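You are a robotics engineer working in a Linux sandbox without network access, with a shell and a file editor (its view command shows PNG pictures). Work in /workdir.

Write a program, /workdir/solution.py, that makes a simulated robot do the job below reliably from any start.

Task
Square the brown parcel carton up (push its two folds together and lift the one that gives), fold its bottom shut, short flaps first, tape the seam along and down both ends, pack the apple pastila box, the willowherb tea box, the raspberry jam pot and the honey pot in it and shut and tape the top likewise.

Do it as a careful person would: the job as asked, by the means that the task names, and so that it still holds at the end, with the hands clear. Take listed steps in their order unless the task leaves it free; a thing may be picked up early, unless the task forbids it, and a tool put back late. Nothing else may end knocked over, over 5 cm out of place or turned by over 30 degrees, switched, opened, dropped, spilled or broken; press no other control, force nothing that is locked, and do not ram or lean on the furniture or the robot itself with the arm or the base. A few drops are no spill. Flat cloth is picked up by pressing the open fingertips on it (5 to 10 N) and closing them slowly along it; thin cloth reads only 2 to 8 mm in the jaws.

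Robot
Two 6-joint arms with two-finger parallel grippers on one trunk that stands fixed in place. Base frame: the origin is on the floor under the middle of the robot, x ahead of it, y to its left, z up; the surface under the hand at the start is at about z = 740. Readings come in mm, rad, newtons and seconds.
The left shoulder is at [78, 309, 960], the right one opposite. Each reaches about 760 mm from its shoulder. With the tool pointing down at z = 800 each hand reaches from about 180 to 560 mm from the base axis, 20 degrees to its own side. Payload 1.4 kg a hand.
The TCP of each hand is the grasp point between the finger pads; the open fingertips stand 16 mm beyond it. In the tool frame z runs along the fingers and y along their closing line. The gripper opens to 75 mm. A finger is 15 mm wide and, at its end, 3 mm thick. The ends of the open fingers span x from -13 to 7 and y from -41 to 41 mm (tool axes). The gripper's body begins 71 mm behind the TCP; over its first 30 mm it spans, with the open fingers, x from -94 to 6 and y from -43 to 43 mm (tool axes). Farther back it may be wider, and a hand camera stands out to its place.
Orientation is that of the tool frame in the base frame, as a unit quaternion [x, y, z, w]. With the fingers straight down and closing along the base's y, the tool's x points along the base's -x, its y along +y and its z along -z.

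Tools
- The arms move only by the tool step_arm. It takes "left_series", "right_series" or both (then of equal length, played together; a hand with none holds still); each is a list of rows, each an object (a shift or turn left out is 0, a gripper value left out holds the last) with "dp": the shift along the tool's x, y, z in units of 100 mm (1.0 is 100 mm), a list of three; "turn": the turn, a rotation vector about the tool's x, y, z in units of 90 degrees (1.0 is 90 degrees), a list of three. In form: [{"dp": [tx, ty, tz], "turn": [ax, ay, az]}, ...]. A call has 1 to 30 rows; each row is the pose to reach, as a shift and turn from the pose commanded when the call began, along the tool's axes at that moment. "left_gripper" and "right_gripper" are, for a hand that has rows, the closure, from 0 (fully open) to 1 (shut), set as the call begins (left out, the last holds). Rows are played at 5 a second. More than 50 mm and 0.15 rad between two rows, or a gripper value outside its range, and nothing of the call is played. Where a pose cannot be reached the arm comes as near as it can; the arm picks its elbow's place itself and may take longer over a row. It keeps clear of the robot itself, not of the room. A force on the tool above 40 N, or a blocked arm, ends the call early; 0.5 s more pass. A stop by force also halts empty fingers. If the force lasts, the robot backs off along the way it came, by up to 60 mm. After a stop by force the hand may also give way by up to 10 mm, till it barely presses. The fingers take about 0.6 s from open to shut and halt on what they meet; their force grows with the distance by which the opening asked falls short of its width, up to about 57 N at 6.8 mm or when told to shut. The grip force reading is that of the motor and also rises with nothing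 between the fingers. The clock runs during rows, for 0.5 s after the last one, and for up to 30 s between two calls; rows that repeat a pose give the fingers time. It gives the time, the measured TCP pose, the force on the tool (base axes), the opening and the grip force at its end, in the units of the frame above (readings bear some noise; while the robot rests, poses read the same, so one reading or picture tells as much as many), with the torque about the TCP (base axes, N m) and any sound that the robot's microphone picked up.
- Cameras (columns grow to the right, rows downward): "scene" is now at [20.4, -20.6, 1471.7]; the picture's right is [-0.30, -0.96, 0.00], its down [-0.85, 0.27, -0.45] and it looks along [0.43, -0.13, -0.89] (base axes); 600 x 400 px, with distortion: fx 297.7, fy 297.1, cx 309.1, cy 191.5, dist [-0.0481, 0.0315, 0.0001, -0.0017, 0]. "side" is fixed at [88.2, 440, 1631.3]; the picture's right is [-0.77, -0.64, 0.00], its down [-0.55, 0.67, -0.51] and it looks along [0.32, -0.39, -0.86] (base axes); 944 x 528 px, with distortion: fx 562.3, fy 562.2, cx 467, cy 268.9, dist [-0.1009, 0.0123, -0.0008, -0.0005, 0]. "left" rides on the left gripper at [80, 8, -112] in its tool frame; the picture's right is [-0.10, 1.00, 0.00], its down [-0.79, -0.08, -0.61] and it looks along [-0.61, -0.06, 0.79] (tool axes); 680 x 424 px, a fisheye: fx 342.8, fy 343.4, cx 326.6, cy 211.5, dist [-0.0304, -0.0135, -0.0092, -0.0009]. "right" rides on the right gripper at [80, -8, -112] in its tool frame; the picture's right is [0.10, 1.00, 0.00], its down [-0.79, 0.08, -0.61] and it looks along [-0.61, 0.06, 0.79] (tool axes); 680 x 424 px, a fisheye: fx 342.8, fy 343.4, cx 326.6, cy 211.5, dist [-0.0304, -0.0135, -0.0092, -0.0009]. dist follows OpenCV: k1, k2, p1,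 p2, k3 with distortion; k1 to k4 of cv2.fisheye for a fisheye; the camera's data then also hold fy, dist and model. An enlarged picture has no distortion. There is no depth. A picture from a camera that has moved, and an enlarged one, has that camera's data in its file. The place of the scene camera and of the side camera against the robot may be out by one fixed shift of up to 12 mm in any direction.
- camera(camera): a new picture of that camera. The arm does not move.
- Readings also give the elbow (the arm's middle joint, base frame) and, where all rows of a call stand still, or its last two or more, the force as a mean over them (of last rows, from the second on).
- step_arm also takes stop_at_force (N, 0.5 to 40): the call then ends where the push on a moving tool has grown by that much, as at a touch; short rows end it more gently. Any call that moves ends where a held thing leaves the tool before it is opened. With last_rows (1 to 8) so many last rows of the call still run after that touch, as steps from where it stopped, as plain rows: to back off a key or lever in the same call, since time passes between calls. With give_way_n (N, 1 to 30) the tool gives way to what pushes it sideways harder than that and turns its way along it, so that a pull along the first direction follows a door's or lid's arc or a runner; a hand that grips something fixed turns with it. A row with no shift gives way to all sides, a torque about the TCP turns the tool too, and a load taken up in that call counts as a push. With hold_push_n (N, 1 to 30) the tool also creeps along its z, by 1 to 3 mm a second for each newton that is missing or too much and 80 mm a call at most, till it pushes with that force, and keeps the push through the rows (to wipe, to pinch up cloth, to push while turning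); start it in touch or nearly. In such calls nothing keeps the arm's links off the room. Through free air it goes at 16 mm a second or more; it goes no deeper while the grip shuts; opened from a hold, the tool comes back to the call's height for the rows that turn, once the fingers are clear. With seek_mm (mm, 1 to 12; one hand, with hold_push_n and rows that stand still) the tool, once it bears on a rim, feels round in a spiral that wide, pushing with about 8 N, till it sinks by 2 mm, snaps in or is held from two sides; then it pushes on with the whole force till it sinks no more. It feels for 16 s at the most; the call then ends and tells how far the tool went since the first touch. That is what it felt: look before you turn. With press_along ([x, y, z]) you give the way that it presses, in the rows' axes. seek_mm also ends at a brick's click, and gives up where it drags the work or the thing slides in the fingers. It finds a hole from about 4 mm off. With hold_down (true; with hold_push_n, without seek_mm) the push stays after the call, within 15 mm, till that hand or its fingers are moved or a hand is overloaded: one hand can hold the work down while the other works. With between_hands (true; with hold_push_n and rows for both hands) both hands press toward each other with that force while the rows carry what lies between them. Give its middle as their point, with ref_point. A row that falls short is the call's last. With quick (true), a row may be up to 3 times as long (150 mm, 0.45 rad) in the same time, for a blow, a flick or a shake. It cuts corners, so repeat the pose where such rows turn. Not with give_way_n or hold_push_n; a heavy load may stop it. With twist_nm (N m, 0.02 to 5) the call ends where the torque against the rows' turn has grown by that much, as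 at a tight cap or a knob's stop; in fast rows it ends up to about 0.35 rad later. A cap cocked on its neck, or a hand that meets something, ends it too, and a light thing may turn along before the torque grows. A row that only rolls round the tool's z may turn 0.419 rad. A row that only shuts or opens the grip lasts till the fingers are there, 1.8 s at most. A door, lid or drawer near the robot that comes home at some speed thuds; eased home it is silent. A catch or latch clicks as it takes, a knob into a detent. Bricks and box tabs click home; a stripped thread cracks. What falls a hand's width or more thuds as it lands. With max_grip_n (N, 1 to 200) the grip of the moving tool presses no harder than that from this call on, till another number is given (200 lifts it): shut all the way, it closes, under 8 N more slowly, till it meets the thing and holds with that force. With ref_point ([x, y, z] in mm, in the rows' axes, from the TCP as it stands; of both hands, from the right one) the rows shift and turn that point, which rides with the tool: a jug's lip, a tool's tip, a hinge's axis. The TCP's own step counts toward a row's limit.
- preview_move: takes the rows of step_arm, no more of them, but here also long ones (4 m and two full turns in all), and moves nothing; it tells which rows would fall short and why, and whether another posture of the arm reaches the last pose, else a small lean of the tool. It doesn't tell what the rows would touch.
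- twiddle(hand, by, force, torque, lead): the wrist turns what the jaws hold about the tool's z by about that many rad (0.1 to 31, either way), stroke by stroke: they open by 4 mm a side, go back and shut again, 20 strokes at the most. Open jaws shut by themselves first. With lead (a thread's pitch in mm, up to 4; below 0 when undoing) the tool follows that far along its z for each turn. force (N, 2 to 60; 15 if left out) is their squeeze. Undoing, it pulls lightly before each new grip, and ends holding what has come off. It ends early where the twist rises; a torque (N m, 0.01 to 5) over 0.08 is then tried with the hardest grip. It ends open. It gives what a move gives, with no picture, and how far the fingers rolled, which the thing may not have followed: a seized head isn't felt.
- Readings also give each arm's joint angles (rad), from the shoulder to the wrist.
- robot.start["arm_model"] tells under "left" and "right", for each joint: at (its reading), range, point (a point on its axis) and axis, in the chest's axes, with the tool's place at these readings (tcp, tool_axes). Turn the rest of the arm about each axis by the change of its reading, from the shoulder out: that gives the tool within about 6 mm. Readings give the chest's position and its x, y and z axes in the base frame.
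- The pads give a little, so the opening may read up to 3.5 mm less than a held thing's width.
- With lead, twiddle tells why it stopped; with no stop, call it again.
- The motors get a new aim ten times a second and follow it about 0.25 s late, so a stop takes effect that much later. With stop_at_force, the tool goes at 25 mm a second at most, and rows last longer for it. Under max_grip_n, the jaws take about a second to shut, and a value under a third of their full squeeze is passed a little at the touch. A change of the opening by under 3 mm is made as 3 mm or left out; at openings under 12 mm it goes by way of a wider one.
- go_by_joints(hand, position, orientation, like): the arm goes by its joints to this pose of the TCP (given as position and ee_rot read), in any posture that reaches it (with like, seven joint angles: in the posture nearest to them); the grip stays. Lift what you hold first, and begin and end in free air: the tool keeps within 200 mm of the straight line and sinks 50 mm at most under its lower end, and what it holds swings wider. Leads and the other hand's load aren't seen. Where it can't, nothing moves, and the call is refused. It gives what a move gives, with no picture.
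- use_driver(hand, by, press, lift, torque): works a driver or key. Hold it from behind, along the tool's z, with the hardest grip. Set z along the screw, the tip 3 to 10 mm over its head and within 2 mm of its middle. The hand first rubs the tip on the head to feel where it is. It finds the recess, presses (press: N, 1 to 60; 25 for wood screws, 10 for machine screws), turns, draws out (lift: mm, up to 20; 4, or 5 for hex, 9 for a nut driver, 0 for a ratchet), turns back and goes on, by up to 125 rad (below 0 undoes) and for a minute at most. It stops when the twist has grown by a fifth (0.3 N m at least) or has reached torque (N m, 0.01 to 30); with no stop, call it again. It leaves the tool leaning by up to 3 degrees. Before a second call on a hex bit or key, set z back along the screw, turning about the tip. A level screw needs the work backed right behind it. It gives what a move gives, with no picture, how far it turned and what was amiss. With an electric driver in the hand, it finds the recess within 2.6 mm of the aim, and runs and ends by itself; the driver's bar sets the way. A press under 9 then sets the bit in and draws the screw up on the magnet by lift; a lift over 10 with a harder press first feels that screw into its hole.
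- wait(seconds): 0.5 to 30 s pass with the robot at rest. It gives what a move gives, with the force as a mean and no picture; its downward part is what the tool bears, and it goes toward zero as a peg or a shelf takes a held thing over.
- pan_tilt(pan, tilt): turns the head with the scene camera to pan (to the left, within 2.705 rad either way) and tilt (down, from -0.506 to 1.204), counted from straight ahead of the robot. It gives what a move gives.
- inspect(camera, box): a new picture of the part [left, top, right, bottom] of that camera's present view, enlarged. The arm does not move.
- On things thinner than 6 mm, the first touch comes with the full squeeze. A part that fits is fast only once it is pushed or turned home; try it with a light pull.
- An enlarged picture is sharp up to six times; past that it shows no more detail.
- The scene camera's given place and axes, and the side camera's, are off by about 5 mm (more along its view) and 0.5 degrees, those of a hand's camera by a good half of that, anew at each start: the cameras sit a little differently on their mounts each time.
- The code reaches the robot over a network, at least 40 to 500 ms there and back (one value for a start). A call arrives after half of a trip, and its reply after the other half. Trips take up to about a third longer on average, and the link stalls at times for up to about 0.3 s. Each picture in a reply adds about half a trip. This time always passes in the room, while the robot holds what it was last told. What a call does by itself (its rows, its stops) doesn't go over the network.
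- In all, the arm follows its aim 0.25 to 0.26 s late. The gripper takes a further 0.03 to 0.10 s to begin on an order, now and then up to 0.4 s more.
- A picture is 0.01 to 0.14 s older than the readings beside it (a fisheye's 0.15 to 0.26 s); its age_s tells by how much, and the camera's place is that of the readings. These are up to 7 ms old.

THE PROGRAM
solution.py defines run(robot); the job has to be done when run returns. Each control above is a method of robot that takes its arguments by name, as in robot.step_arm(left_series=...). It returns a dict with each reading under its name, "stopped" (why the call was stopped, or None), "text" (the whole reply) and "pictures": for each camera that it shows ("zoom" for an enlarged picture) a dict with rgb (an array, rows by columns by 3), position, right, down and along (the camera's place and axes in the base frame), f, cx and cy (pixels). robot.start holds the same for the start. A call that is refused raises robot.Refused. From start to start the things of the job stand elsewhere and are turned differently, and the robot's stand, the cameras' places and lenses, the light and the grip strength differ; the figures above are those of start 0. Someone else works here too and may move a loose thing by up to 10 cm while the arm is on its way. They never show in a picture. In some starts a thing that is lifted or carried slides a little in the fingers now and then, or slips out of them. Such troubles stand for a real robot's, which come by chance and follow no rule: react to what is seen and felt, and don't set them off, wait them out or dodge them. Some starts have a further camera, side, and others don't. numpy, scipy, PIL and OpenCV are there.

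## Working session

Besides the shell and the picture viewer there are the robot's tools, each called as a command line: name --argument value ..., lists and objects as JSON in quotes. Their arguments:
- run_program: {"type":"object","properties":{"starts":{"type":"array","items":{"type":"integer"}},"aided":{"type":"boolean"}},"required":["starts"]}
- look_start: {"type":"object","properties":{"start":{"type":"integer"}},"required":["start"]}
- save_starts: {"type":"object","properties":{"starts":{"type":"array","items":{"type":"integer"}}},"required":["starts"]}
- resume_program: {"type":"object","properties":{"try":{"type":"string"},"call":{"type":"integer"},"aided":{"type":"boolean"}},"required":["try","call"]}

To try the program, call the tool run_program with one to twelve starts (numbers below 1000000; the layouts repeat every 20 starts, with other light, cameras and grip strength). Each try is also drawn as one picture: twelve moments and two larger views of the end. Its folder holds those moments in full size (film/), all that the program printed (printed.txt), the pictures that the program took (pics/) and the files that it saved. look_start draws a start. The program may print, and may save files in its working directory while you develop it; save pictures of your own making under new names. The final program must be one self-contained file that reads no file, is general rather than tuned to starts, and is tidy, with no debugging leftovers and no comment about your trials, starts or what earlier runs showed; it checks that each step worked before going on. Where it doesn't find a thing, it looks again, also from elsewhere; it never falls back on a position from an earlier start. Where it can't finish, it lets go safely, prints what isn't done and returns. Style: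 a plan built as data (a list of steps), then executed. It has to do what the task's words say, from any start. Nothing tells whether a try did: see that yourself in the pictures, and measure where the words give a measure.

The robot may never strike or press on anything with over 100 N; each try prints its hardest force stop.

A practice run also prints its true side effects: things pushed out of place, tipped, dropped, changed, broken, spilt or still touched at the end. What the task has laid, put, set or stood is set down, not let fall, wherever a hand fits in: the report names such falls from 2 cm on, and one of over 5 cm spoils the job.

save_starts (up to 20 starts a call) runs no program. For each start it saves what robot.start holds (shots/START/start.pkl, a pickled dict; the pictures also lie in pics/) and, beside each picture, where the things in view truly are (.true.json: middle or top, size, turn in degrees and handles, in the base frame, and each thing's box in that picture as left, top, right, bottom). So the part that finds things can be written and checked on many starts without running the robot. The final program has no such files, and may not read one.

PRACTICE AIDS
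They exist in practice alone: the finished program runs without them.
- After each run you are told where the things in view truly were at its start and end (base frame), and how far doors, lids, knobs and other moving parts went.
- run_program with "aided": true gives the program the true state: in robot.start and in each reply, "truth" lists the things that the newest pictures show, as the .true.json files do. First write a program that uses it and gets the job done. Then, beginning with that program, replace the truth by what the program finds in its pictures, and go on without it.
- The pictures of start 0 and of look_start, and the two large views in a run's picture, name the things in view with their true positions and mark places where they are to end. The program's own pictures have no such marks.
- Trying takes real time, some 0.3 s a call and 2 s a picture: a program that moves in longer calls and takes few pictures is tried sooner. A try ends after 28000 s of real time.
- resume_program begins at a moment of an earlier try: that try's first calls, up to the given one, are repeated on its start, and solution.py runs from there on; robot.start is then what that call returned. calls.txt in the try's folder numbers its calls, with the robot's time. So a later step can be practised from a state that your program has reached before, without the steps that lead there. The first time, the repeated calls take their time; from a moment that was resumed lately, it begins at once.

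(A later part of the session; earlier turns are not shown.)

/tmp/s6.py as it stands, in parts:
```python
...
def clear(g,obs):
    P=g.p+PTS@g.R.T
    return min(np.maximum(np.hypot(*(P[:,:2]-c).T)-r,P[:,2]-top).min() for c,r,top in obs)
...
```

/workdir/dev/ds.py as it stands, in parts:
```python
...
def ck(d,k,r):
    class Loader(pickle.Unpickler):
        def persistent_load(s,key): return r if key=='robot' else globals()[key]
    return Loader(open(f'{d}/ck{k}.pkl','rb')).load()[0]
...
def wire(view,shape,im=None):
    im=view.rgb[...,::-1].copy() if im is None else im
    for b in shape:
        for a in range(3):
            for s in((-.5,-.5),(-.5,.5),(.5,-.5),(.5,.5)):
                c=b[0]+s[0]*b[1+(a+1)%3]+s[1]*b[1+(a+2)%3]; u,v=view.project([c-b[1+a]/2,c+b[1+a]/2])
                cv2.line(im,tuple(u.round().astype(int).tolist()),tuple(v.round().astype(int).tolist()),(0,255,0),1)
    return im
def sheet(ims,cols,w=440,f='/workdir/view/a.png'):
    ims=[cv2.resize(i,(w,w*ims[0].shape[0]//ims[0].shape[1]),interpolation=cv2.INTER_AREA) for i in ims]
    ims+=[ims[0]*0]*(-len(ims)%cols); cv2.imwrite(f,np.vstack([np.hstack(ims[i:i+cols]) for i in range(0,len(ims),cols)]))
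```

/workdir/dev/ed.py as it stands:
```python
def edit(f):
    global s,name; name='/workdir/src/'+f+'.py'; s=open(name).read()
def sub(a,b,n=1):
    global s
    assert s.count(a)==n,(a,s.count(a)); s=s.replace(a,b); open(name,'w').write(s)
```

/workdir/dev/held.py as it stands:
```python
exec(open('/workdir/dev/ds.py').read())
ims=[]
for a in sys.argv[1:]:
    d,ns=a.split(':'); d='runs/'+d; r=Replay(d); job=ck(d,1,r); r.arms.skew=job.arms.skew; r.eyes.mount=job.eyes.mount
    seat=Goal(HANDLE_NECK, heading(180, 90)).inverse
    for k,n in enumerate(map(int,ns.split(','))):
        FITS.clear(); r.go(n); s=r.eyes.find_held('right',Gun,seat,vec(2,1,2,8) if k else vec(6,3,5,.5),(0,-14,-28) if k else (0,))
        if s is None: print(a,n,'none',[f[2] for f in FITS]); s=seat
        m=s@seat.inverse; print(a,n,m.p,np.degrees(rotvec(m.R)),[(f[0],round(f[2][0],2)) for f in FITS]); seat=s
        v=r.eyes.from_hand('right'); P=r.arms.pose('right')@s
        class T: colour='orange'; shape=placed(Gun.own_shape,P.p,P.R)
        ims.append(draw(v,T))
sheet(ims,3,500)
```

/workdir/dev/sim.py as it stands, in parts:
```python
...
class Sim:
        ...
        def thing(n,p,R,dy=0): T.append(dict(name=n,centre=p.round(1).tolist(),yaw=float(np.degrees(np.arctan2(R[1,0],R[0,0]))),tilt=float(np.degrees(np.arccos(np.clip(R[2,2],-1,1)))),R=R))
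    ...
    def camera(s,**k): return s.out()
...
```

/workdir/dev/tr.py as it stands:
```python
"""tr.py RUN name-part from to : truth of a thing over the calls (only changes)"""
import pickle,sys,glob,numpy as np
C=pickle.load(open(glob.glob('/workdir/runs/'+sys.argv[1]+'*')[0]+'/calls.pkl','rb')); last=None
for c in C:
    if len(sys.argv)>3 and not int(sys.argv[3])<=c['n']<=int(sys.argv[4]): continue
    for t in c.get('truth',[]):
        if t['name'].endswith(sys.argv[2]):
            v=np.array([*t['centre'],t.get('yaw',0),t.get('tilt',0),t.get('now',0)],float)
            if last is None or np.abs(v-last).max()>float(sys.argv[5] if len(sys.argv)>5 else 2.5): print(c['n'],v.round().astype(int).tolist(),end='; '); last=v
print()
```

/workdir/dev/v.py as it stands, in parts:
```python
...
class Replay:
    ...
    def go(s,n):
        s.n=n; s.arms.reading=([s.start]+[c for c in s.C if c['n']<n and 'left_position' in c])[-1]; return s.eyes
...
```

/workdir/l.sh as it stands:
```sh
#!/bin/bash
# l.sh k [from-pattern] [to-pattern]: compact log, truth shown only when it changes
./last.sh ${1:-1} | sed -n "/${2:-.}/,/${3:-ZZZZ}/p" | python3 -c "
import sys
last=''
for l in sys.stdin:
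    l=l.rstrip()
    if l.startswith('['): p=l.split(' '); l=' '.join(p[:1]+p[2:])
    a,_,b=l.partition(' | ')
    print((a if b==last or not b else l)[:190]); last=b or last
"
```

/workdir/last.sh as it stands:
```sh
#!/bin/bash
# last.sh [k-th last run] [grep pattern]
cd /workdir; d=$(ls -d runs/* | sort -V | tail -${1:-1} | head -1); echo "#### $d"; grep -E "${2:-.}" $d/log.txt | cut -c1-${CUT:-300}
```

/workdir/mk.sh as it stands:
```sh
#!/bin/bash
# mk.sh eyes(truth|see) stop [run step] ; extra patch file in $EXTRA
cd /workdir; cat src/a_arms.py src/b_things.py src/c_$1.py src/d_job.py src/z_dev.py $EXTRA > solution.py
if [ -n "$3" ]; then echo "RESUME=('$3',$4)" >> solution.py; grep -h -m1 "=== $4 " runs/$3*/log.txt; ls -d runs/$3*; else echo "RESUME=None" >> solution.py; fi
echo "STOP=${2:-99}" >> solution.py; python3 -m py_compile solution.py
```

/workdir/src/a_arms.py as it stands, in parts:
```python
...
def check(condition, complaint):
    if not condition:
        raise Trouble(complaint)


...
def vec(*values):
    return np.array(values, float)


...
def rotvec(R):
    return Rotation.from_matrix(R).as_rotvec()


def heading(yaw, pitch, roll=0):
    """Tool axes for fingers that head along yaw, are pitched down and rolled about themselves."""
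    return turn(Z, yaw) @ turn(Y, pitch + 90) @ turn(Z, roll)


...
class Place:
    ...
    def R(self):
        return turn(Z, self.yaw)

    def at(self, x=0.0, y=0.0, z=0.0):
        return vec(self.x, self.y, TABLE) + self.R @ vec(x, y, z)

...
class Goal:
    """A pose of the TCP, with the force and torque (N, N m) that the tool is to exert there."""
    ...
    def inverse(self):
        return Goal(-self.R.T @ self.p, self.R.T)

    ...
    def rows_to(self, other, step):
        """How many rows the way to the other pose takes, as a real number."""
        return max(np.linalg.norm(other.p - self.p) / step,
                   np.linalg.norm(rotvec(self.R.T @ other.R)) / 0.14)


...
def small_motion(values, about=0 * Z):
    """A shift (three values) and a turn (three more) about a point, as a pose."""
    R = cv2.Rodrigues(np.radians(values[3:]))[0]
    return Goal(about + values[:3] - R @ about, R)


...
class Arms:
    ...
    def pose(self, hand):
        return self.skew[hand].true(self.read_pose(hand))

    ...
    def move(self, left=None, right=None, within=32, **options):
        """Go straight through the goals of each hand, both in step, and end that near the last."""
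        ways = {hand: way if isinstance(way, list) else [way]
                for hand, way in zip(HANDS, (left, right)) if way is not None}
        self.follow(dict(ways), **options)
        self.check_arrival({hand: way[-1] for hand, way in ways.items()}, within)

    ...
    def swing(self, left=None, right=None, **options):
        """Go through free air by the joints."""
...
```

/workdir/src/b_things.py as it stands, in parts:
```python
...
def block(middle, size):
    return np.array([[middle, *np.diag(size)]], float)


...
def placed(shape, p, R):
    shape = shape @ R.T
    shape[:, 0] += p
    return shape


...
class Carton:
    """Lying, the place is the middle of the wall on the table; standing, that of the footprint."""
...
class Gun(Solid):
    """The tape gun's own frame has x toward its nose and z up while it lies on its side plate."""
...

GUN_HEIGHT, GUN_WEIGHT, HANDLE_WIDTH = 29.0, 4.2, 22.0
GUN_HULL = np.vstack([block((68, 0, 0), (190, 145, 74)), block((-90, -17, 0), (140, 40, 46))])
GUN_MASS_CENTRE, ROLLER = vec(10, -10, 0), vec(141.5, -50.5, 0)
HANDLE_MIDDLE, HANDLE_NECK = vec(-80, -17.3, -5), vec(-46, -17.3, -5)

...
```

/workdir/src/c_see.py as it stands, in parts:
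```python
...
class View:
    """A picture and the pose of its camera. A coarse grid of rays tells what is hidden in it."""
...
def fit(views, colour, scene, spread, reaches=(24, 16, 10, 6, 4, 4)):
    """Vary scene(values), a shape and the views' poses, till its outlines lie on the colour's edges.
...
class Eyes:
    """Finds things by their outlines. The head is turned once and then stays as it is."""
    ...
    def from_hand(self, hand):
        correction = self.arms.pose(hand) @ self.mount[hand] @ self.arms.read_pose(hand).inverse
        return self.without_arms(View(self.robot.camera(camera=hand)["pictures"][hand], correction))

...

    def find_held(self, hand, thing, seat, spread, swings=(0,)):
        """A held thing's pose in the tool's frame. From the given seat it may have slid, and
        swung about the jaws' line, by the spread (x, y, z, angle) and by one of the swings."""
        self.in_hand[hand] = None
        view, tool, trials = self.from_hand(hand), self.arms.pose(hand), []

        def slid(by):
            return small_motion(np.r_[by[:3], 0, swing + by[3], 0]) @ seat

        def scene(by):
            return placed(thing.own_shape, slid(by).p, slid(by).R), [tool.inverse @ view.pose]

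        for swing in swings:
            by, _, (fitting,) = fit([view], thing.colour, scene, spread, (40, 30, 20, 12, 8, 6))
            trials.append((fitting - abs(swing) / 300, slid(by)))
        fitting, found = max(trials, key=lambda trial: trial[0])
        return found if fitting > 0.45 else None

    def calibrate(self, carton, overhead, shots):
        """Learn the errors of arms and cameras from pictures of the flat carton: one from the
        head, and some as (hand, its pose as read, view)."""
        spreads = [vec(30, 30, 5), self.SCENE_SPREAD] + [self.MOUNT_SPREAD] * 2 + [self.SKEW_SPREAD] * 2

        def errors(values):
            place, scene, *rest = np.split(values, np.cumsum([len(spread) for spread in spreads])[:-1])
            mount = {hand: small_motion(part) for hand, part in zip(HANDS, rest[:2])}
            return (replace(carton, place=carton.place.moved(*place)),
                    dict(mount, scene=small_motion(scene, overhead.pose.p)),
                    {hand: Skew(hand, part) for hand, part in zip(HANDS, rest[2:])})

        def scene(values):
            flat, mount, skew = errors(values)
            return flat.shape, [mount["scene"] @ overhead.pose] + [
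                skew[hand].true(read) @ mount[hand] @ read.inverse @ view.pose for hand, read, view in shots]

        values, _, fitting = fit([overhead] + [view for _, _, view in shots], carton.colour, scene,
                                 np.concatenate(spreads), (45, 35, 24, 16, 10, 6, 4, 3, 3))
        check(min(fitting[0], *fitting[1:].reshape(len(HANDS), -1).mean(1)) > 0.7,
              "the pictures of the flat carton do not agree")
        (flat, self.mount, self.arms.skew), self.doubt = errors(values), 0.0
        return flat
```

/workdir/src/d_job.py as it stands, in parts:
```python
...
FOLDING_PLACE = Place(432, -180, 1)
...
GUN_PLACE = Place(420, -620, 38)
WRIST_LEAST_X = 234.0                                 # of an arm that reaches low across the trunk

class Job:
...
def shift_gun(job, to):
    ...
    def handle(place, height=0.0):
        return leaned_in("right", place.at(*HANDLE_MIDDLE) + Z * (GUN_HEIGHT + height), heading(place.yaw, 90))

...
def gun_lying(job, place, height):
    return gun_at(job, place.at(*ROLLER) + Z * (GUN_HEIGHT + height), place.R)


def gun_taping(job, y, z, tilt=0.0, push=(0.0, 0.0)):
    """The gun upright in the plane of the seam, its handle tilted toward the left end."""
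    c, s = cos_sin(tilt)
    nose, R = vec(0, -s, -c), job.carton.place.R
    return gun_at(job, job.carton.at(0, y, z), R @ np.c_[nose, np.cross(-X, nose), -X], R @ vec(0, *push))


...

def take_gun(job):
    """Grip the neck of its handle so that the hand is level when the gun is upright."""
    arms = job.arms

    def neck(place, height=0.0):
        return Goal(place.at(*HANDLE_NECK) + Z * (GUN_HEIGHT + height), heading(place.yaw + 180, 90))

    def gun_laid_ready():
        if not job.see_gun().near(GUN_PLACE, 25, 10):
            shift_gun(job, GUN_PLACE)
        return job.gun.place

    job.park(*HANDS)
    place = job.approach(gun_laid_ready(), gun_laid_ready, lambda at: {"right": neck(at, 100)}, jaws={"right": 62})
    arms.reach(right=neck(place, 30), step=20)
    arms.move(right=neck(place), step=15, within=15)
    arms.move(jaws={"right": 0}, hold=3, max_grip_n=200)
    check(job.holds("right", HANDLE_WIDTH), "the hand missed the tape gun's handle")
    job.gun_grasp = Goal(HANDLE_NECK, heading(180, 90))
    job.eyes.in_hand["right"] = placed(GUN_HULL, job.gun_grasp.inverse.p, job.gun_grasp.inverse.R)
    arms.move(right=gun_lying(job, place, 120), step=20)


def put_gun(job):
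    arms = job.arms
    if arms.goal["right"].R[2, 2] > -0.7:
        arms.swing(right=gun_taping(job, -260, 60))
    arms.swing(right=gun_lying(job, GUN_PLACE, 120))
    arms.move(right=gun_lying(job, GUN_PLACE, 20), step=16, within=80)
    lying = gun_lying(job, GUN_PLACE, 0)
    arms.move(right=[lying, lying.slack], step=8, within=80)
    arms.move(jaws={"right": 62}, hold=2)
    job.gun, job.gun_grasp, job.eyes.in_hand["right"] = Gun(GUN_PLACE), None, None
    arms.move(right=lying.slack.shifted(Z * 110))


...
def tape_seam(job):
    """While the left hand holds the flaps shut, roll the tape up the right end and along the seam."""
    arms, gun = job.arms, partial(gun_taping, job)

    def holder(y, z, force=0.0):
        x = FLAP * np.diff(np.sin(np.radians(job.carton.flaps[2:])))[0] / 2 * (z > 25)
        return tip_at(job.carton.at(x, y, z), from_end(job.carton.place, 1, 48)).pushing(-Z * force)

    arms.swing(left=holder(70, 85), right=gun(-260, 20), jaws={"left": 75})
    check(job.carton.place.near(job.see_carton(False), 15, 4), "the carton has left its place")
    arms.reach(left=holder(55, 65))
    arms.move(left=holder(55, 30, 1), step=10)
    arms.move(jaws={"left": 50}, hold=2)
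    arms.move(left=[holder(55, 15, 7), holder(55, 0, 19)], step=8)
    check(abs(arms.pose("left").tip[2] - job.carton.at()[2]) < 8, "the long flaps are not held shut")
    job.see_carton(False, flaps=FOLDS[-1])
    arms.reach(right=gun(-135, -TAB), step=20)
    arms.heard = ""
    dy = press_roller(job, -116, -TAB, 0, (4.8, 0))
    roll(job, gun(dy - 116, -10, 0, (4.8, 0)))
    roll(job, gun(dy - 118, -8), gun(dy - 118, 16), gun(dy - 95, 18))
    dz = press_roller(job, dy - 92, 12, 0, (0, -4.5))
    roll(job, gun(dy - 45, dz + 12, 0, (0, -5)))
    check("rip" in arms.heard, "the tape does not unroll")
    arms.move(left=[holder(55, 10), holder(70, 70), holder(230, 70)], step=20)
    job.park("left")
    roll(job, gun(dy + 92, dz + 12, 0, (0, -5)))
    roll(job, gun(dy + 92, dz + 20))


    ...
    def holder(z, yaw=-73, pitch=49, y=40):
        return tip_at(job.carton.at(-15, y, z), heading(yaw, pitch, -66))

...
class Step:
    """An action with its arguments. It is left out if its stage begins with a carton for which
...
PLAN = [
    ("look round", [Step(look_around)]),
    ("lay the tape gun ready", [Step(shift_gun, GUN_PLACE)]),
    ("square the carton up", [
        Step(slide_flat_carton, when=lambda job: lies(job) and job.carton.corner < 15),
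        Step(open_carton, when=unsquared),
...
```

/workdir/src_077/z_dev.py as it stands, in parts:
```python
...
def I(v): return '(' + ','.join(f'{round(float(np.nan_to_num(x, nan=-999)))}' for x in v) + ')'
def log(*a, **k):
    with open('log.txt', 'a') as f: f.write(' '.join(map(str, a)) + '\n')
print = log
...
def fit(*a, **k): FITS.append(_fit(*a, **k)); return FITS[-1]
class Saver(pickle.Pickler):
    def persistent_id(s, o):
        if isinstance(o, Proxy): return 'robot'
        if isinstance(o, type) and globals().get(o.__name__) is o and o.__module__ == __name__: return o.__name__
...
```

View /workdir/view/a.png

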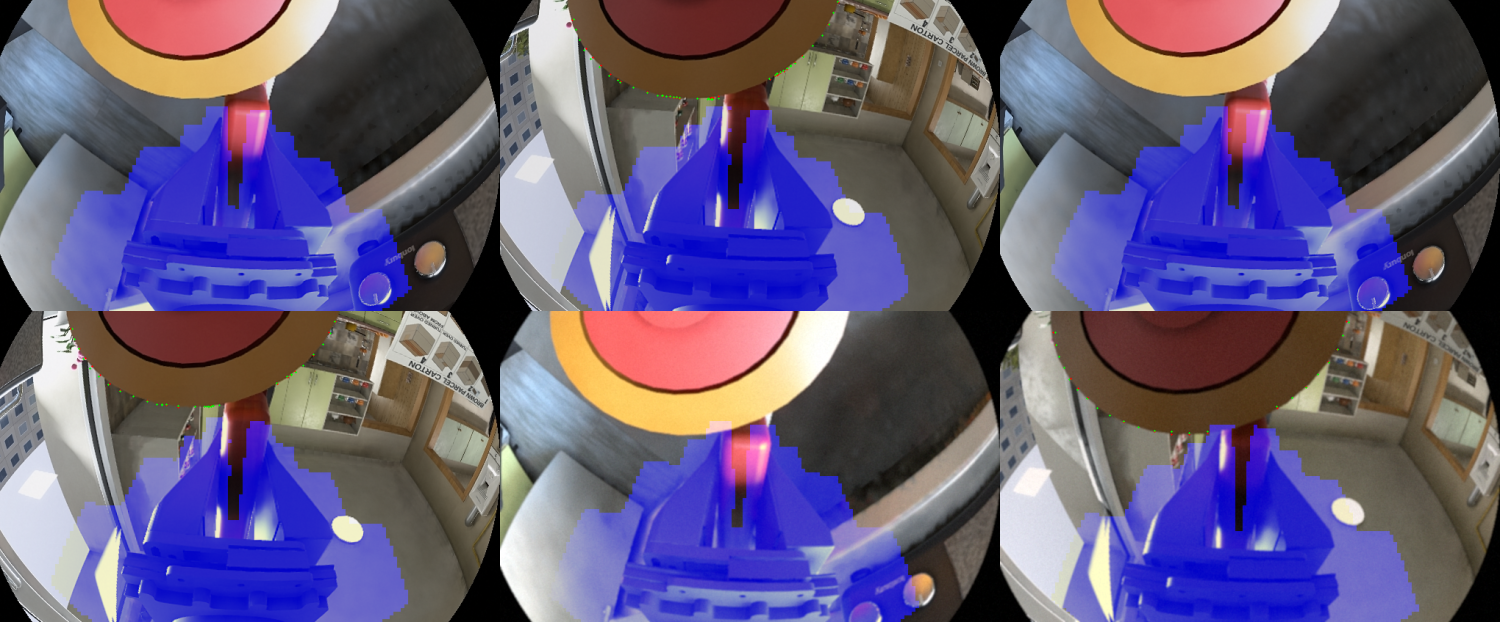

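```bash
cd /workdir && cat > /tmp/t.py <<'EOF'
exec(open('/workdir/dev/ds.py').read())
ims=[]
for d,n in (('078_start18',191),('076_start11',163),('076_start11',167),('078_start18',195)):
    d='runs/'+d; r=Replay(d); job=ck(d,1,r); r.arms.skew=job.arms.skew; r.eyes.mount=job.eyes.mount; r.go(n)
    p=r.camera()['pictures']
    v=r.eyes.from_hand('right') if 'right' in p else View(p['zoom'],r.eyes.mount['scene']); P=r.arms.pose('right')@Goal(HANDLE_NECK, heading(180, 90)).inverse
    print((r.arms.pose('right').inverse@v.pose).p, v.focus)
    ims.append(wire(v,placed(Gun.own_shape,P.p,P.R)))
sheet(ims,2,640)
EOF
python3 /tmp/t.py
```

```text
[  82.5   -6.1 -117.5] [342.8 343.4]
[  81.    -8.  -113.6] [342.8 343.4]
[-351.3  449.8 -393.8] [650.2 650.2]
[-360.8  444.9 -402.3] [647.2 647.2]
```

View /workdir/view/a.png

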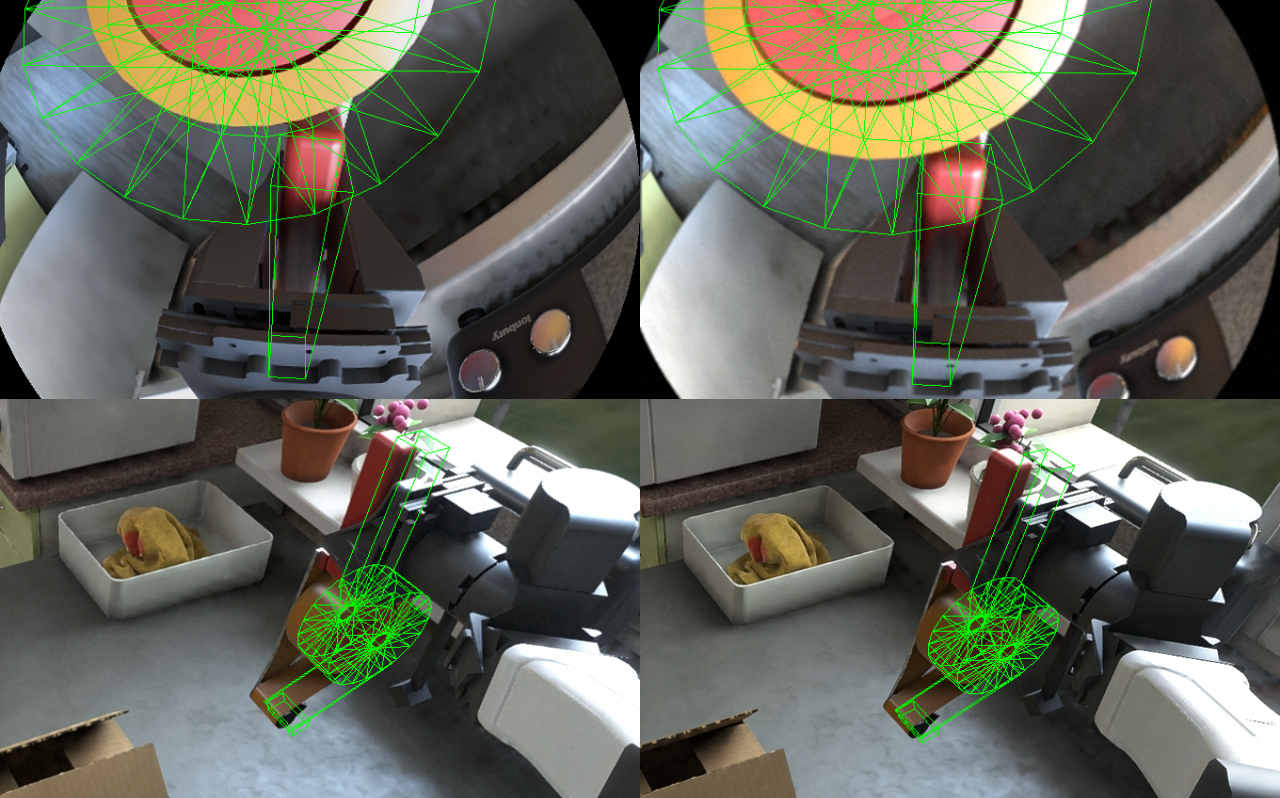

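```bash
cd /workdir && python3 - <<'EOF'
exec(open('/workdir/dev/ed.py').read())
edit('b_things')
sub("""GUN_HEIGHT, GUN_WEIGHT, HANDLE_WIDTH = 29.0, 4.2, 22.0
GUN_HULL = np.vstack([block((68, 0, 0), (190, 145, 74)), block((-90, -17, 0), (140, 40, 46))])
GUN_MASS_CENTRE, ROLLER = vec(10, -10, 0), vec(141.5, -50.5, 0)
HANDLE_MIDDLE, HANDLE_NECK = vec(-80, -17.3, -5), vec(-46, -17.3, -5)""","""GUN_WEIGHT, HANDLE_WIDTH = 4.2, 22.0
GUN_HULL = np.vstack([block((68, 0, 29), (190, 145, 74)), block((-90, -17, 29), (140, 40, 46))])
GUN_MASS_CENTRE, ROLLER = vec(10, -10, 29), vec(141.5, -50.5, 29)
HANDLE_MIDDLE, HANDLE_NECK = vec(-80, -17.3, 24), vec(-46, -17.3, 24)""")
edit('d_job')
sub("place.at(*HANDLE_MIDDLE) + Z * (GUN_HEIGHT + height)","place.at(*HANDLE_MIDDLE) + Z * height")
sub("place.at(*ROLLER) + Z * (GUN_HEIGHT + height)","place.at(*ROLLER) + Z * height")
sub("place.at(*HANDLE_NECK) + Z * (GUN_HEIGHT + height)","place.at(*HANDLE_NECK) + Z * height")
EOF
grep -n GUN_HEIGHT src/*; python3 dev/held.py 078_start18:191,194 078_start18:479,482 076_start11:163,166
```

```text
078_start18:191,194 191 [10.7 -0.2  4.1] [ 0.  -0.1  0. ] [(array([10.7, -0.2,  4.1, -0.1]), np.float64(0.89))]
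078_start18:191,194 194 [-0.1 -0.   0.2] [ 0.  -0.7  0. ] [(array([-0.1, -0. ,  0.2, -0.7]), np.float64(0.89)), (array([-0.2, -0. , -0.4, 12.9]), np.float64(0.89)), (array([ -1.7,   0.8,  -1.2, -18.1]), np.float64(0.03))]
078_start18:479,482 479 [12.6 -0.2  2.7] [ 0.  -0.1  0. ] [(array([12.6, -0.2,  2.7, -0.1]), np.float64(0.89))]
078_start18:479,482 482 [-0. -0.  0.] [ 0.  -0.7  0. ] [(array([-0. , -0. ,  0. , -0.7]), np.float64(0.89)), (array([-0. ,  0. , -0.6, 12.8]), np.float64(0.89)), (array([ -1.7,   1. ,  -1.2, -18.3]), np.float64(0.03))]
076_start11:163,166 163 [ 4.1 -3.  -2.4] [0.  0.1 0. ] [(array([ 4.1, -3. , -2.4,  0.1]), np.float64(0.96))]
076_start11:163,166 166 [ 1.9 -0.7  0.5] [ 0.  -0.4  0. ] [(array([ 1.9, -0.7,  0.5, -0.4]), np.float64(1.0)), (array([ 1.9, -0.7, -0. , 13.2]), np.float64(1.0)), (array([ 0.1,  0.3, -0.2,  1.5]), np.float64(0.02))]
```

View /workdir/view/a.png

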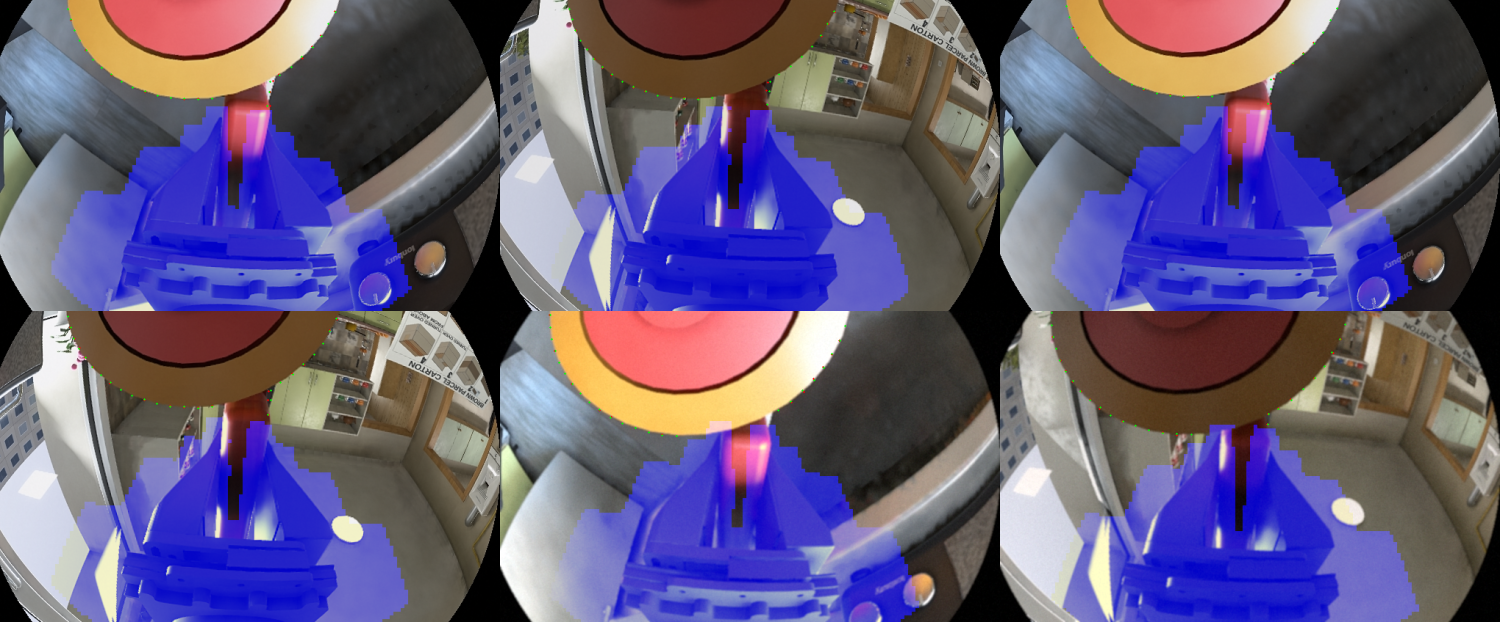

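```bash
cd /workdir && python3 - <<'EOF'
exec(open('/workdir/dev/ed.py').read())
edit('c_see')
a=s.index('    def find_held'); b=s.index('    def calibrate')
sub(s[a:b],'''    def find_held(self, hand, thing, seats, spread):
        """The pose of a held thing in the tool's frame, or None. It is near one of the seats, as
        near as the spread says for x, y, z and a swing about the jaws' line."""
        self.in_hand[hand] = None
        view, tool, trials = self.from_hand(hand), self.arms.pose(hand), []

        def slid(by):
            return small_motion(np.r_[by[:3], 0, by[3], 0]) @ seat

        def scene(by):
            return placed(thing.own_shape, slid(by).p, slid(by).R), [tool.inverse @ view.pose]

        for seat in seats:
            by, (in_sight,), (fitting,) = fit([view], thing.colour, scene, spread, (40, 30, 20, 12, 8, 6))
            trials.append((fitting * (in_sight > 0.08) - 0.03 * len(trials), slid(by)))
        fitting, found = max(trials, key=lambda trial: trial[0])
        return found if fitting > 0.45 else None

''')
edit('d_job')
sub('''    job.gun_grasp = Goal(HANDLE_NECK, heading(180, 90))
    job.eyes.in_hand["right"] = placed(GUN_HULL, job.gun_grasp.inverse.p, job.gun_grasp.inverse.R)
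    arms.move(right=gun_lying(job, place, 120), step=20)
''','''    job.gun_grasp = NECK_GRASP
    see_gun_in_hand(job, vec(6, 3, 5, 0.5), [(0, 0), (12, 0)])
    arms.move(right=gun_lying(job, place, 120), step=20)
    arms.swing(right=gun_taping(job, -260, 20), hold=2)
    check(see_gun_in_hand(job) and job.gun_grasp.rows_to(NECK_GRASP, 26) < 1, "the tape gun has slid in the fingers")
''')
sub('''def take_gun(job):''','''def see_gun_in_hand(job, spread=vec(5, 1, 2, 8), slips=((0, 0), (0, -14), (0, -28), (14, 0), (0, -42))):
    """Learn from the hand's camera how far the gun has slid along its handle and swung down."""
    seats = [small_motion(vec(slide, 0, 0, 0, swing, 0)) @ job.gun_grasp.inverse for slide, swing in slips]
    seen = job.eyes.find_held("right", job.gun, seats, spread)
    seat = seen or seats[0]
    job.gun_grasp, job.eyes.in_hand["right"] = seat.inverse, placed(GUN_HULL, seat.p, seat.R)
    return seen


def take_gun(job):''')
sub('''WRIST_LEAST_X = 234.0 ''','''NECK_GRASP = Goal(HANDLE_NECK, heading(180, 90))      # the right hand in the gun's frame
WRIST_LEAST_X = 234.0 ''')
sub('''    arms.swing(right=gun_lying(job, GUN_PLACE, 120))
    arms.move(right=gun_lying(job, GUN_PLACE, 20), step=16, within=80)
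''','''    arms.swing(right=gun_lying(job, GUN_PLACE, 120), hold=2)
    see_gun_in_hand(job)
    arms.move(right=[gun_lying(job, GUN_PLACE, height) for height in (90, 20)], step=16, within=80)
''')
sub('''    arms.swing(left=holder(70, 85), right=gun(-260, 20), jaws={"left": 75})''','''    arms.swing(left=holder(70, 85), jaws={"left": 75})''')
edit('z_dev')
sub('''class Saver(''','''_held = Eyes.find_held
def held(self, *a):
    if getattr(self.robot.robot, 'dry', False) is True: return a[2][0]
    FITS.clear(); f = _held(self, *a); m = f and f @ NECK_GRASP
    log(f'[{self.robot.n}] . held', m and I(m.p) + I(np.degrees(rotvec(m.R))), ' '.join(f'{r[1][0]:.2f}/{r[2][0]:.2f}' for r in FITS)); return f
Eyes.find_held = held
class Saver(''')
EOF
cat > /tmp/x4.py <<'EOF'
_sg=see_gun_in_hand
def see_gun_in_hand(job,*a):
    r=_sg(job,*a)
    if a and job.attempt<2: job.arms.move(jaws={'right':0},hold=3,max_grip_n=(30,16)[job.attempt])
    return r
def fake(job): job.carton=Carton(FOLDING_PLACE,'bottom',90)
def fail(job): check(job.attempt>1,'again')
take_stock=lambda job:None
PLAN[2:]=[('x',[Step(fake),Step(take_gun),Step(fail),Step(put_gun)])]
EOF
EXTRA=/tmp/x4.py ./mk.sh see
```

```text
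(no output)
```

run_program --starts '[16]' --aided true

```text
start 16: the program ran to its end; ended at 226 s after 106 calls; force stops 0; side effects: parcel gun is still touched; picture: runs/083_start16/film.png
truly, at the start (base frame, mm): brown parcel carton middle [418.0, -167.0, 742.0], turned -98.0 degrees; apple pastila box middle [489.0, 128.0, 765.0], turned -94.0 degrees; brown parcel carton inside top [374.0, -162.0, 813.0], turned -98.0 degrees; willowherb tea box middle [573.0, 122.0, 783.0], turned -94.0 degrees; raspberry jam pot middle [404.0, 178.0, 785.0], turned -94.0 degrees; honey pot middle [398.0, 90.0, 785.0], turned -94.0 degrees; brown parcel carton back bottom flap middle [314.0, -295.0, 751.0], turned to 0.0 degrees (shut 90.0, open 0.0); brown parcel carton back wall middle [400.0, -306.0, 751.0], turned to 178.0 degrees (shut 90.0, open 0.0); brown parcel carton front bottom flap middle [332.0, -156.0, 742.0], turned to 0.0 degrees (shut 90.0, open 0.0); brown parcel carton left bottom flap middle [340.0, -127.0, 748.0], turned to 0.0 degrees (shut 90.0, open 0.0); brown parcel carton left wall middle [422.0, -138.0, 748.0], turned to 2.0 degrees (shut 90.0, open 0.0); brown parcel carton back top flap middle [485.0, -317.0, 751.0], turned to 0.0 degrees (shut 90.0, open 0.0); brown parcel carton front top flap middle [503.0, -179.0, 742.0], turned to 0.0 degrees (shut 90.0, open 0.0); brown parcel carton left top flap middle [504.0, -148.0, 748.0], turned to 0.0 degrees (shut 90.0, open 0.0); brown parcel carton right top flap middle [477.0, -347.0, 744.0], turned to -0.0 degrees (shut 90.0, open 0.0); red tape gun middle [492.0, -549.0, 769.0], turned -25.0 degrees
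truly, at the end (base frame, mm): brown parcel carton middle [418.0, -167.0, 742.0], turned -98.0 degrees; apple pastila box middle [489.0, 128.0, 765.0], turned -94.0 degrees; brown parcel carton inside top [374.0, -162.0, 813.0], turned -98.0 degrees; willowherb tea box middle [573.0, 122.0, 783.0], turned -94.0 degrees; raspberry jam pot middle [404.0, 178.0, 785.0], turned -94.0 degrees; honey pot middle [398.0, 90.0, 785.0], turned -94.0 degrees; red tape gun middle [427.0, -625.0, 894.0], turned 39.0 degrees; radio tuning knob middle [391.0, -803.0, 946.0], turned to 0.0 degrees (shut 0.0, open 270.0); radio volume knob middle [438.0, -803.0, 946.0], turned to 0.0 degrees (shut 0.0, open 270.0); radio middle [490.0, -854.0, 986.0], turned -180.0 degrees; brown parcel carton right wall middle [396.0, -336.0, 744.0], turned to 2.0 degrees (shut 90.0, open 0.0); brown parcel carton right top flap middle [477.0, -347.0, 744.0], turned to -0.0 degrees (shut 90.0, open 0.0); pink balsam middle [742.0, -835.0, 976.0], turned 90.0 degrees; brown parcel carton right bottom flap middle [314.0, -325.0, 744.0], turned to -0.0 degrees (shut 90.0, open 0.0); brown parcel carton back wall middle [400.0, -306.0, 751.0], turned to 178.0 degrees (shut 90.0, open 0.0); brown parcel carton back top flap middle [485.0, -317.0, 751.0], turned to 0.0 degrees (shut 90.0, open 0.0)
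truly, parts that move: brown parcel carton back bottom flap turns from 90 (shut) to 0 (open) degrees: 0 at the start, 0 to 0 on the way, 0 at the end; brown parcel carton back wall turns from 90 (shut) to 0 (open) degrees: 178 at the start, 178 to 178 on the way, 178 at the end; brown parcel carton front bottom flap turns from 90 (shut) to 0 (open) degrees: 0 at the start, 0 to 0 on the way, 0 at the end; brown parcel carton left bottom flap turns from 90 (shut) to 0 (open) degrees: 0 at the start, 0 to 0 on the way, 0 at the end; brown parcel carton left wall turns from 90 (shut) to 0 (open) degrees: 2 at the start, 2 to 2 on the way, 2 at the end; brown parcel carton back top flap turns from 90 (shut) to 0 (open) degrees: 0 at the start, 0 to 0 on the way, 0 at the end; brown parcel carton front top flap turns from 90 (shut) to 0 (open) degrees: 0 at the start, 0 to 0 on the way, 0 at the end; brown parcel carton left top flap turns from 90 (shut) to 0 (open) degrees: 0 at the start, 0 to 0 on the way, 0 at the end
```

```bash
cd /workdir && ./l.sh 1 '=== 3 ' | cut -c1-170; python3 dev/tr.py 083 'tape gun' 50 200 5 | head -40
```

```text
=== 3 @53 take_gun t=118 cpu=6
[54] see tape gun (422,-622,38) err(-4,-2,0) 1.0/0.83
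[55] R(394,-665,849) e(-2,-1,1) F(-4,4,-1) o62 | c(418,-167,742) y-8 t0
[56] see tape gun (422,-622,38) err(-4,-2,0) 0.8/0.76 0.8/0.76
[57] R(395,-665,779) e(-1,-1,1) F(0,-1,2) o62
[58] R(395,-664,750) e(-1,0,2) F(0,-2,1) o62
[59] R(395,-664,748) e(-1,0,0) F(1,0,3) o22
[60] held (6,-3,-1)(0,0,0) 0.21/0.92 0.21/0.92
[61] R(395,-664,748) e(-1,0,0) F(-1,0,3) o22
[62] R(394,-673,869) e(1,-2,2) F(-2,3,-4) o22
[63] R(459,-470,1130) e(0,0,1) F(0,-1,-3) o22
[64] held (7,-3,0)(0,-2,0) 0.19/0.83 0.19/0.83 0.19/0.83 0.19/0.79 0.48/0.03
=== 4 @64 fail t=137 cpu=7
TROUBLE x: again
[65] R(460,-470,1168) e(1,-1,-1) F(0,-1,-6) o22
[66] R(392,-669,870) e(0,0,2) F(-4,5,-6) o22
[67] held (7,-4,-1)(0,-2,0) 0.19/0.88 0.19/0.88 0.19/0.92 0.19/0.88 0.47/0.07
[68] R(393,-671,769) e(1,-2,2) F(-1,1,-3) o22
[69] R(391,-670,749) e(-1,-2,2) F(0,0,0) o22
[70] R(391,-670,749) e(-1,-2,2) F(-1,1,1) o62
[71] R(391,-667,855) e(-1,2,-2) F(-2,2,-2) o62
[72] R(390,-666,853) e(-1,1,-2) F(2,-2,0) o75
[73] R(393,-668,944) e(0,1,-6) F(0,1,0) o75
[74] R(387,-658,1062) e(0,1,0) F(-2,3,-2) o75
[75] R(319,-710,1064) e(0,1,2) F(-2,3,-3) o75
[76] R(190,-573,973) e(-1,0,-1) F(0,1,-1) o75
=== 2 @76 fake t=163 cpu=7 retry
=== 3 @76 take_gun t=163 cpu=7 retry
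[77] see tape gun (419,-628,39) err(-4,-3,1) 1.0/0.81
[78] R(393,-670,851) e(-2,0,3) F(-4,4,-1) o62
[79] see tape gun (420,-627,39) err(-3,-2,1) 0.8/0.76 0.8/0.76
[80] R(393,-670,778) e(-1,0,0) F(-2,1,0) o62
[81] R(394,-670,749) e(-1,0,1) F(1,-2,0) o62
[82] R(394,-670,748) e(-1,0,0) F(0,0,3) o22
[83] held (6,-3,0)(0,0,0) 0.21/0.92 0.21/0.92
[84] R(394,-670,748) e(-1,0,0) F(0,1,1) o22
[85] R(391,-677,868) e(-1,-1,1) F(-3,6,-5) o22
[86] R(458,-469,1124) e(0,1,-4) F(1,-1,-3) o22
[87] held (16,-3,4)(0,-23,0) 0.21/0.12 0.41/0.61 0.43/0.60 0.26/0.24 0.36/0.42
TROUBLE x: the tape gun has slid in the fingers
[88] R(458,-469,1170) e(-1,1,-2) F(-2,0,-7) o22
[89] R(388,-669,874) e(0,2,7) F(-3,6,-4) o22
[90] held (14,-3,9)(0,-35,0) 0.36/0.81 0.36/0.79 0.35/0.76 0.36/0.83 0.36/0.80
[91] R(395,-674,865) e(4,-5,95) F(-8,10,24) o22
=== 2 @91 fake t=194 cpu=8 retry
=== 3 @91 take_gun t=194 cpu=8 retry
[92] R(198,-581,969) e(7,-8,-5) F(2,-2,-2) o22
[93] see tape gun NONE 1.0/0.00 0.4/0.18
[94] see tape gun NONE 1.0/0.00 1.0/0.24
[95] see tape gun NONE 1.0/0.00 1.0/0.37
[96] L(408,33,1047) e(0,-1,1) F(-1,1,-1) o75
[97] see tape gun NONE 0.4/0.00 1.0/0.28
[98] L(281,481,964) e(-2,0,0) F(1,0,0) o75
[99] R(385,-378,1036) e(-4,4,-11) F(1,-1,-3) o22
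[100] see tape gun NONE 0.0/0.00 0.9/0.08
[101] R(203,-569,971) e(12,3,-3) F(3,0,-3) o22
TROUBLE x: the tape gun is not seen as it should be
[102] R(393,-677,876) e(2,-8,5) F(0,1,-4) o22
[103] held (16,-3,14)(0,-42,0) 0.44/0.83 0.42/0.75 0.42/0.81 0.43/0.84 0.44/0.23
[104] R(394,-673,883) e(6,-3,112) F(-9,14,25) o22
GAVE UP
50 [426, -620, 769, 38, 0, 0]; 62 [425, -627, 887, 39, 2, 0]; 63 [439, -489, 1074, 20, 92, 0]; 65 [438, -489, 1113, 153, 89, 0]; 66 [422, -623, 890, 39, 1, 0]; 68 [424, -625, 789, 39, 1, 0]; 69 [423, -625, 769, 38, 1, 0]; 85 [421, -631, 860, 39, 28, 0]; 86 [470, -487, 1071, 3, 119, 0]; 88 [449, -487, 1117, 4, 96, 0]; 89 [420, -623, 872, 39, 11, 0]; 91 [423, -628, 879, 39, 5, 0]; 92 [168, -549, 937, 112, 45, 0]; 99 [353, -389, 990, 168, 66, 0]; 101 [176, -539, 932, 110, 46, 0]; 102 [426, -630, 870, 38, 7, 0]; 104 [427, -625, 894, 39, 8, 0]; 
```

```bash
cd /workdir && python3 - <<'EOF'
exec(open('/workdir/dev/ed.py').read())
edit('d_job')
a=s.index('def put_gun'); b=s.index('    lying = gun_lying(job, GUN_PLACE, 0)')
sub(s[a:b],'''def put_gun(job):
    """Lay it down with the hand upright; if it has swung in the fingers, the table sets it level."""
    arms, job.gun_grasp = job.arms, NECK_GRASP
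    if arms.goal["right"].R[2, 2] > -0.7:
        arms.swing(right=gun_taping(job, -260, 60))
    arms.swing(right=gun_lying(job, GUN_PLACE, 130))
    arms.move(right=gun_lying(job, GUN_PLACE, 20), step=14, within=80)
''')
sub("vec(5, 1, 2, 8)","vec(3, 1, 2, 10)")
EOF
sed -i 's/(30,16)/(16,22)/' /tmp/x4.py; EXTRA=/tmp/x4.py ./mk.sh see 99 083 2
```

```text
=== 2 @53 fake t=118 cpu=6
runs/083_start16
```

resume_program --try "083_start16" --call 53 --aided true

```text
start 16: the program ran to its end; ended at 242 s after 62 calls; force stops 0; side effects: none; picture: runs/084_start16/film.png
truly, at the start (base frame, mm): brown parcel carton middle [418.0, -167.0, 742.0], turned -98.0 degrees; apple pastila box middle [489.0, 128.0, 765.0], turned -94.0 degrees; brown parcel carton inside top [374.0, -162.0, 813.0], turned -98.0 degrees; willowherb tea box middle [573.0, 122.0, 783.0], turned -94.0 degrees; raspberry jam pot middle [404.0, 178.0, 785.0], turned -94.0 degrees; honey pot middle [398.0, 90.0, 785.0], turned -94.0 degrees; brown parcel carton back bottom flap middle [314.0, -295.0, 751.0], turned to 0.0 degrees (shut 90.0, open 0.0); brown parcel carton back wall middle [400.0, -306.0, 751.0], turned to 178.0 degrees (shut 90.0, open 0.0); brown parcel carton front bottom flap middle [332.0, -156.0, 742.0], turned to 0.0 degrees (shut 90.0, open 0.0); brown parcel carton left bottom flap middle [340.0, -127.0, 748.0], turned to 0.0 degrees (shut 90.0, open 0.0); brown parcel carton left wall middle [422.0, -138.0, 748.0], turned to 2.0 degrees (shut 90.0, open 0.0); brown parcel carton back top flap middle [485.0, -317.0, 751.0], turned to 0.0 degrees (shut 90.0, open 0.0); brown parcel carton front top flap middle [503.0, -179.0, 742.0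], turned to 0.0 degrees (shut 90.0, open 0.0); brown parcel carton left top flap middle [504.0, -148.0, 748.0], turned to 0.0 degrees (shut 90.0, open 0.0); brown parcel carton right top flap middle [477.0, -347.0, 744.0], turned to -0.0 degrees (shut 90.0, open 0.0); red tape gun middle [492.0, -549.0, 769.0], turned -25.0 degrees
truly, at the end (base frame, mm): brown parcel carton middle [418.0, -167.0, 742.0], turned -98.0 degrees; apple pastila box middle [489.0, 128.0, 765.0], turned -94.0 degrees; brown parcel carton inside top [374.0, -162.0, 813.0], turned -98.0 degrees; willowherb tea box middle [573.0, 122.0, 783.0], turned -94.0 degrees; raspberry jam pot middle [404.0, 178.0, 785.0], turned -94.0 degrees; honey pot middle [398.0, 90.0, 785.0], turned -94.0 degrees; red tape gun middle [431.0, -621.0, 769.0], turned 38.0 degrees; radio tuning knob middle [391.0, -803.0, 946.0], turned to 0.0 degrees (shut 0.0, open 270.0); radio volume knob middle [438.0, -803.0, 946.0], turned to 0.0 degrees (shut 0.0, open 270.0); radio middle [490.0, -854.0, 986.0], turned 180.0 degrees; brown parcel carton right wall middle [396.0, -336.0, 744.0], turned to 2.0 degrees (shut 90.0, open 0.0); brown parcel carton right top flap middle [477.0, -347.0, 744.0], turned to -0.0 degrees (shut 90.0, open 0.0); brown parcel carton right bottom flap middle [314.0, -325.0, 744.0], turned to -0.0 degrees (shut 90.0, open 0.0); brown parcel carton back wall middle [400.0, -306.0, 751.0], turned to 178.0 degrees (shut 90.0, open 0.0); brown parcel carton back top flap middle [485.0, -317.0, 751.0], turned to 0.0 degrees (shut 90.0, open 0.0); brown parcel carton back bottom flap middle [314.0, -295.0, 751.0], turned to 0.0 degrees (shut 90.0, open 0.0)
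truly, parts that move: brown parcel carton back bottom flap turns from 90 (shut) to 0 (open) degrees: 0 at the start, 0 to 0 on the way, 0 at the end; brown parcel carton back wall turns from 90 (shut) to 0 (open) degrees: 178 at the start, 178 to 178 on the way, 178 at the end; brown parcel carton front bottom flap turns from 90 (shut) to 0 (open) degrees: 0 at the start, 0 to 0 on the way, 0 at the end; brown parcel carton left bottom flap turns from 90 (shut) to 0 (open) degrees: 0 at the start, 0 to 0 on the way, 0 at the end; brown parcel carton left wall turns from 90 (shut) to 0 (open) degrees: 2 at the start, 2 to 2 on the way, 2 at the end; brown parcel carton back top flap turns from 90 (shut) to 0 (open) degrees: 0 at the start, 0 to 0 on the way, 0 at the end; brown parcel carton front top flap turns from 90 (shut) to 0 (open) degrees: 0 at the start, 0 to 0 on the way, 0 at the end; brown parcel carton left top flap turns from 90 (shut) to 0 (open) degrees: 0 at the start, 0 to 0 on the way, 0 at the end
```

```bash
cd /workdir && ./l.sh 1 '=== 3 ' | grep -A9 -E "held.*/.*/.*/" | cut -c1-130 | head -40; python3 dev/tr.py 084 'tape gun' 50 200 5 | head -40
```

```text
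[64] held (11,-3,4)(0,-27,0) 0.21/0.12 0.40/0.50 0.40/0.50 0.35/0.21 0.40/0.55
TROUBLE x: the tape gun has slid in the fingers
[65] R(458,-471,1160) e(0,2,-3) F(0,0,-5) o22
[66] R(394,-662,881) e(-1,0,3) F(-4,5,-6) o22
[67] R(405,-668,784) e(10,-6,16) F(0,0,-2) o22
[68] R(400,-666,750) e(5,-4,2) F(2,-1,0) o22
[69] R(397,-667,749) e(2,-5,1) F(1,0,0) o62
[70] R(392,-662,857) e(-3,-1,-1) F(-3,2,-1) o62
[71] R(391,-664,860) e(-1,-2,4) F(0,0,0) o75
[72] R(394,-664,944) e(0,1,-6) F(0,0,0) o75
--
[86] held None 0.19/0.12 0.40/0.40 0.42/0.39 0.39/0.30 0.39/0.37
TROUBLE x: the tape gun has slid in the fingers
[87] R(457,-471,1159) e(-1,2,-4) F(1,1,-6) o22
[88] R(393,-663,881) e(-1,-1,3) F(1,-1,-5) o22
[89] R(407,-668,786) e(12,-6,18) F(-2,0,0) o22
[90] R(402,-667,754) e(7,-5,6) F(-2,2,1) o22
[91] R(396,-666,749) e(1,-4,1) F(0,1,1) o62
[92] R(391,-663,855) e(-3,-1,-3) F(0,1,-1) o62
[93] R(390,-662,852) e(-1,0,-3) F(1,-1,1) o75
[94] R(393,-664,946) e(0,0,-4) F(1,-3,0) o75
--
[107] held (7,-2,-1)(0,0,0) 0.21/0.88 0.20/0.88 0.35/0.04 0.20/0.17 0.45/0.03
=== 4 @107 fail t=224 cpu=3 retry
=== 5 @107 put_gun t=224 cpu=3 retry
[108] R(458,-472,1162) e(0,1,-1) F(-1,2,-5) o22
[109] R(394,-663,881) e(0,-1,3) F(0,1,-3) o22
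[110] R(393,-665,771) e(-1,-3,3) F(0,0,-3) o22
[111] R(397,-666,753) e(2,-4,5) F(-1,0,0) o22
[112] R(392,-662,747) e(-2,0,-1) F(-2,3,-1) o62
[113] R(391,-662,855) e(-3,0,-3) F(1,-1,-1) o62
=== 6 @113 ALL DONE t=238
54 [426, -620, 769, 38, 0, 0]; 62 [424, -624, 853, 39, 28, 0]; 63 [464, -488, 1072, 2, 117, 0]; 65 [465, -487, 1106, 3, 117, 0]; 66 [423, -617, 873, 39, 28, 0]; 67 [437, -622, 793, 37, 11, 0]; 68 [432, -621, 770, 38, 2, 0]; 84 [431, -627, 867, 39, 22, 0]; 85 [469, -487, 1070, 2, 118, 0]; 87 [467, -487, 1103, 3, 118, 0]; 88 [423, -617, 862, 38, 33, 0]; 89 [442, -620, 792, 38, 11, 0]; 90 [438, -619, 771, 37, 3, 0]; 105 [436, -624, 882, 38, 1, 0]; 106 [438, -490, 1074, 88, 90, 0]; 108 [438, -488, 1107, 92, 90, 0]; 109 [424, -616, 897, 39, 3, 0]; 110 [425, -619, 787, 38, 3, 0]; 111 [430, -619, 772, 38, 2, 0]; 
```

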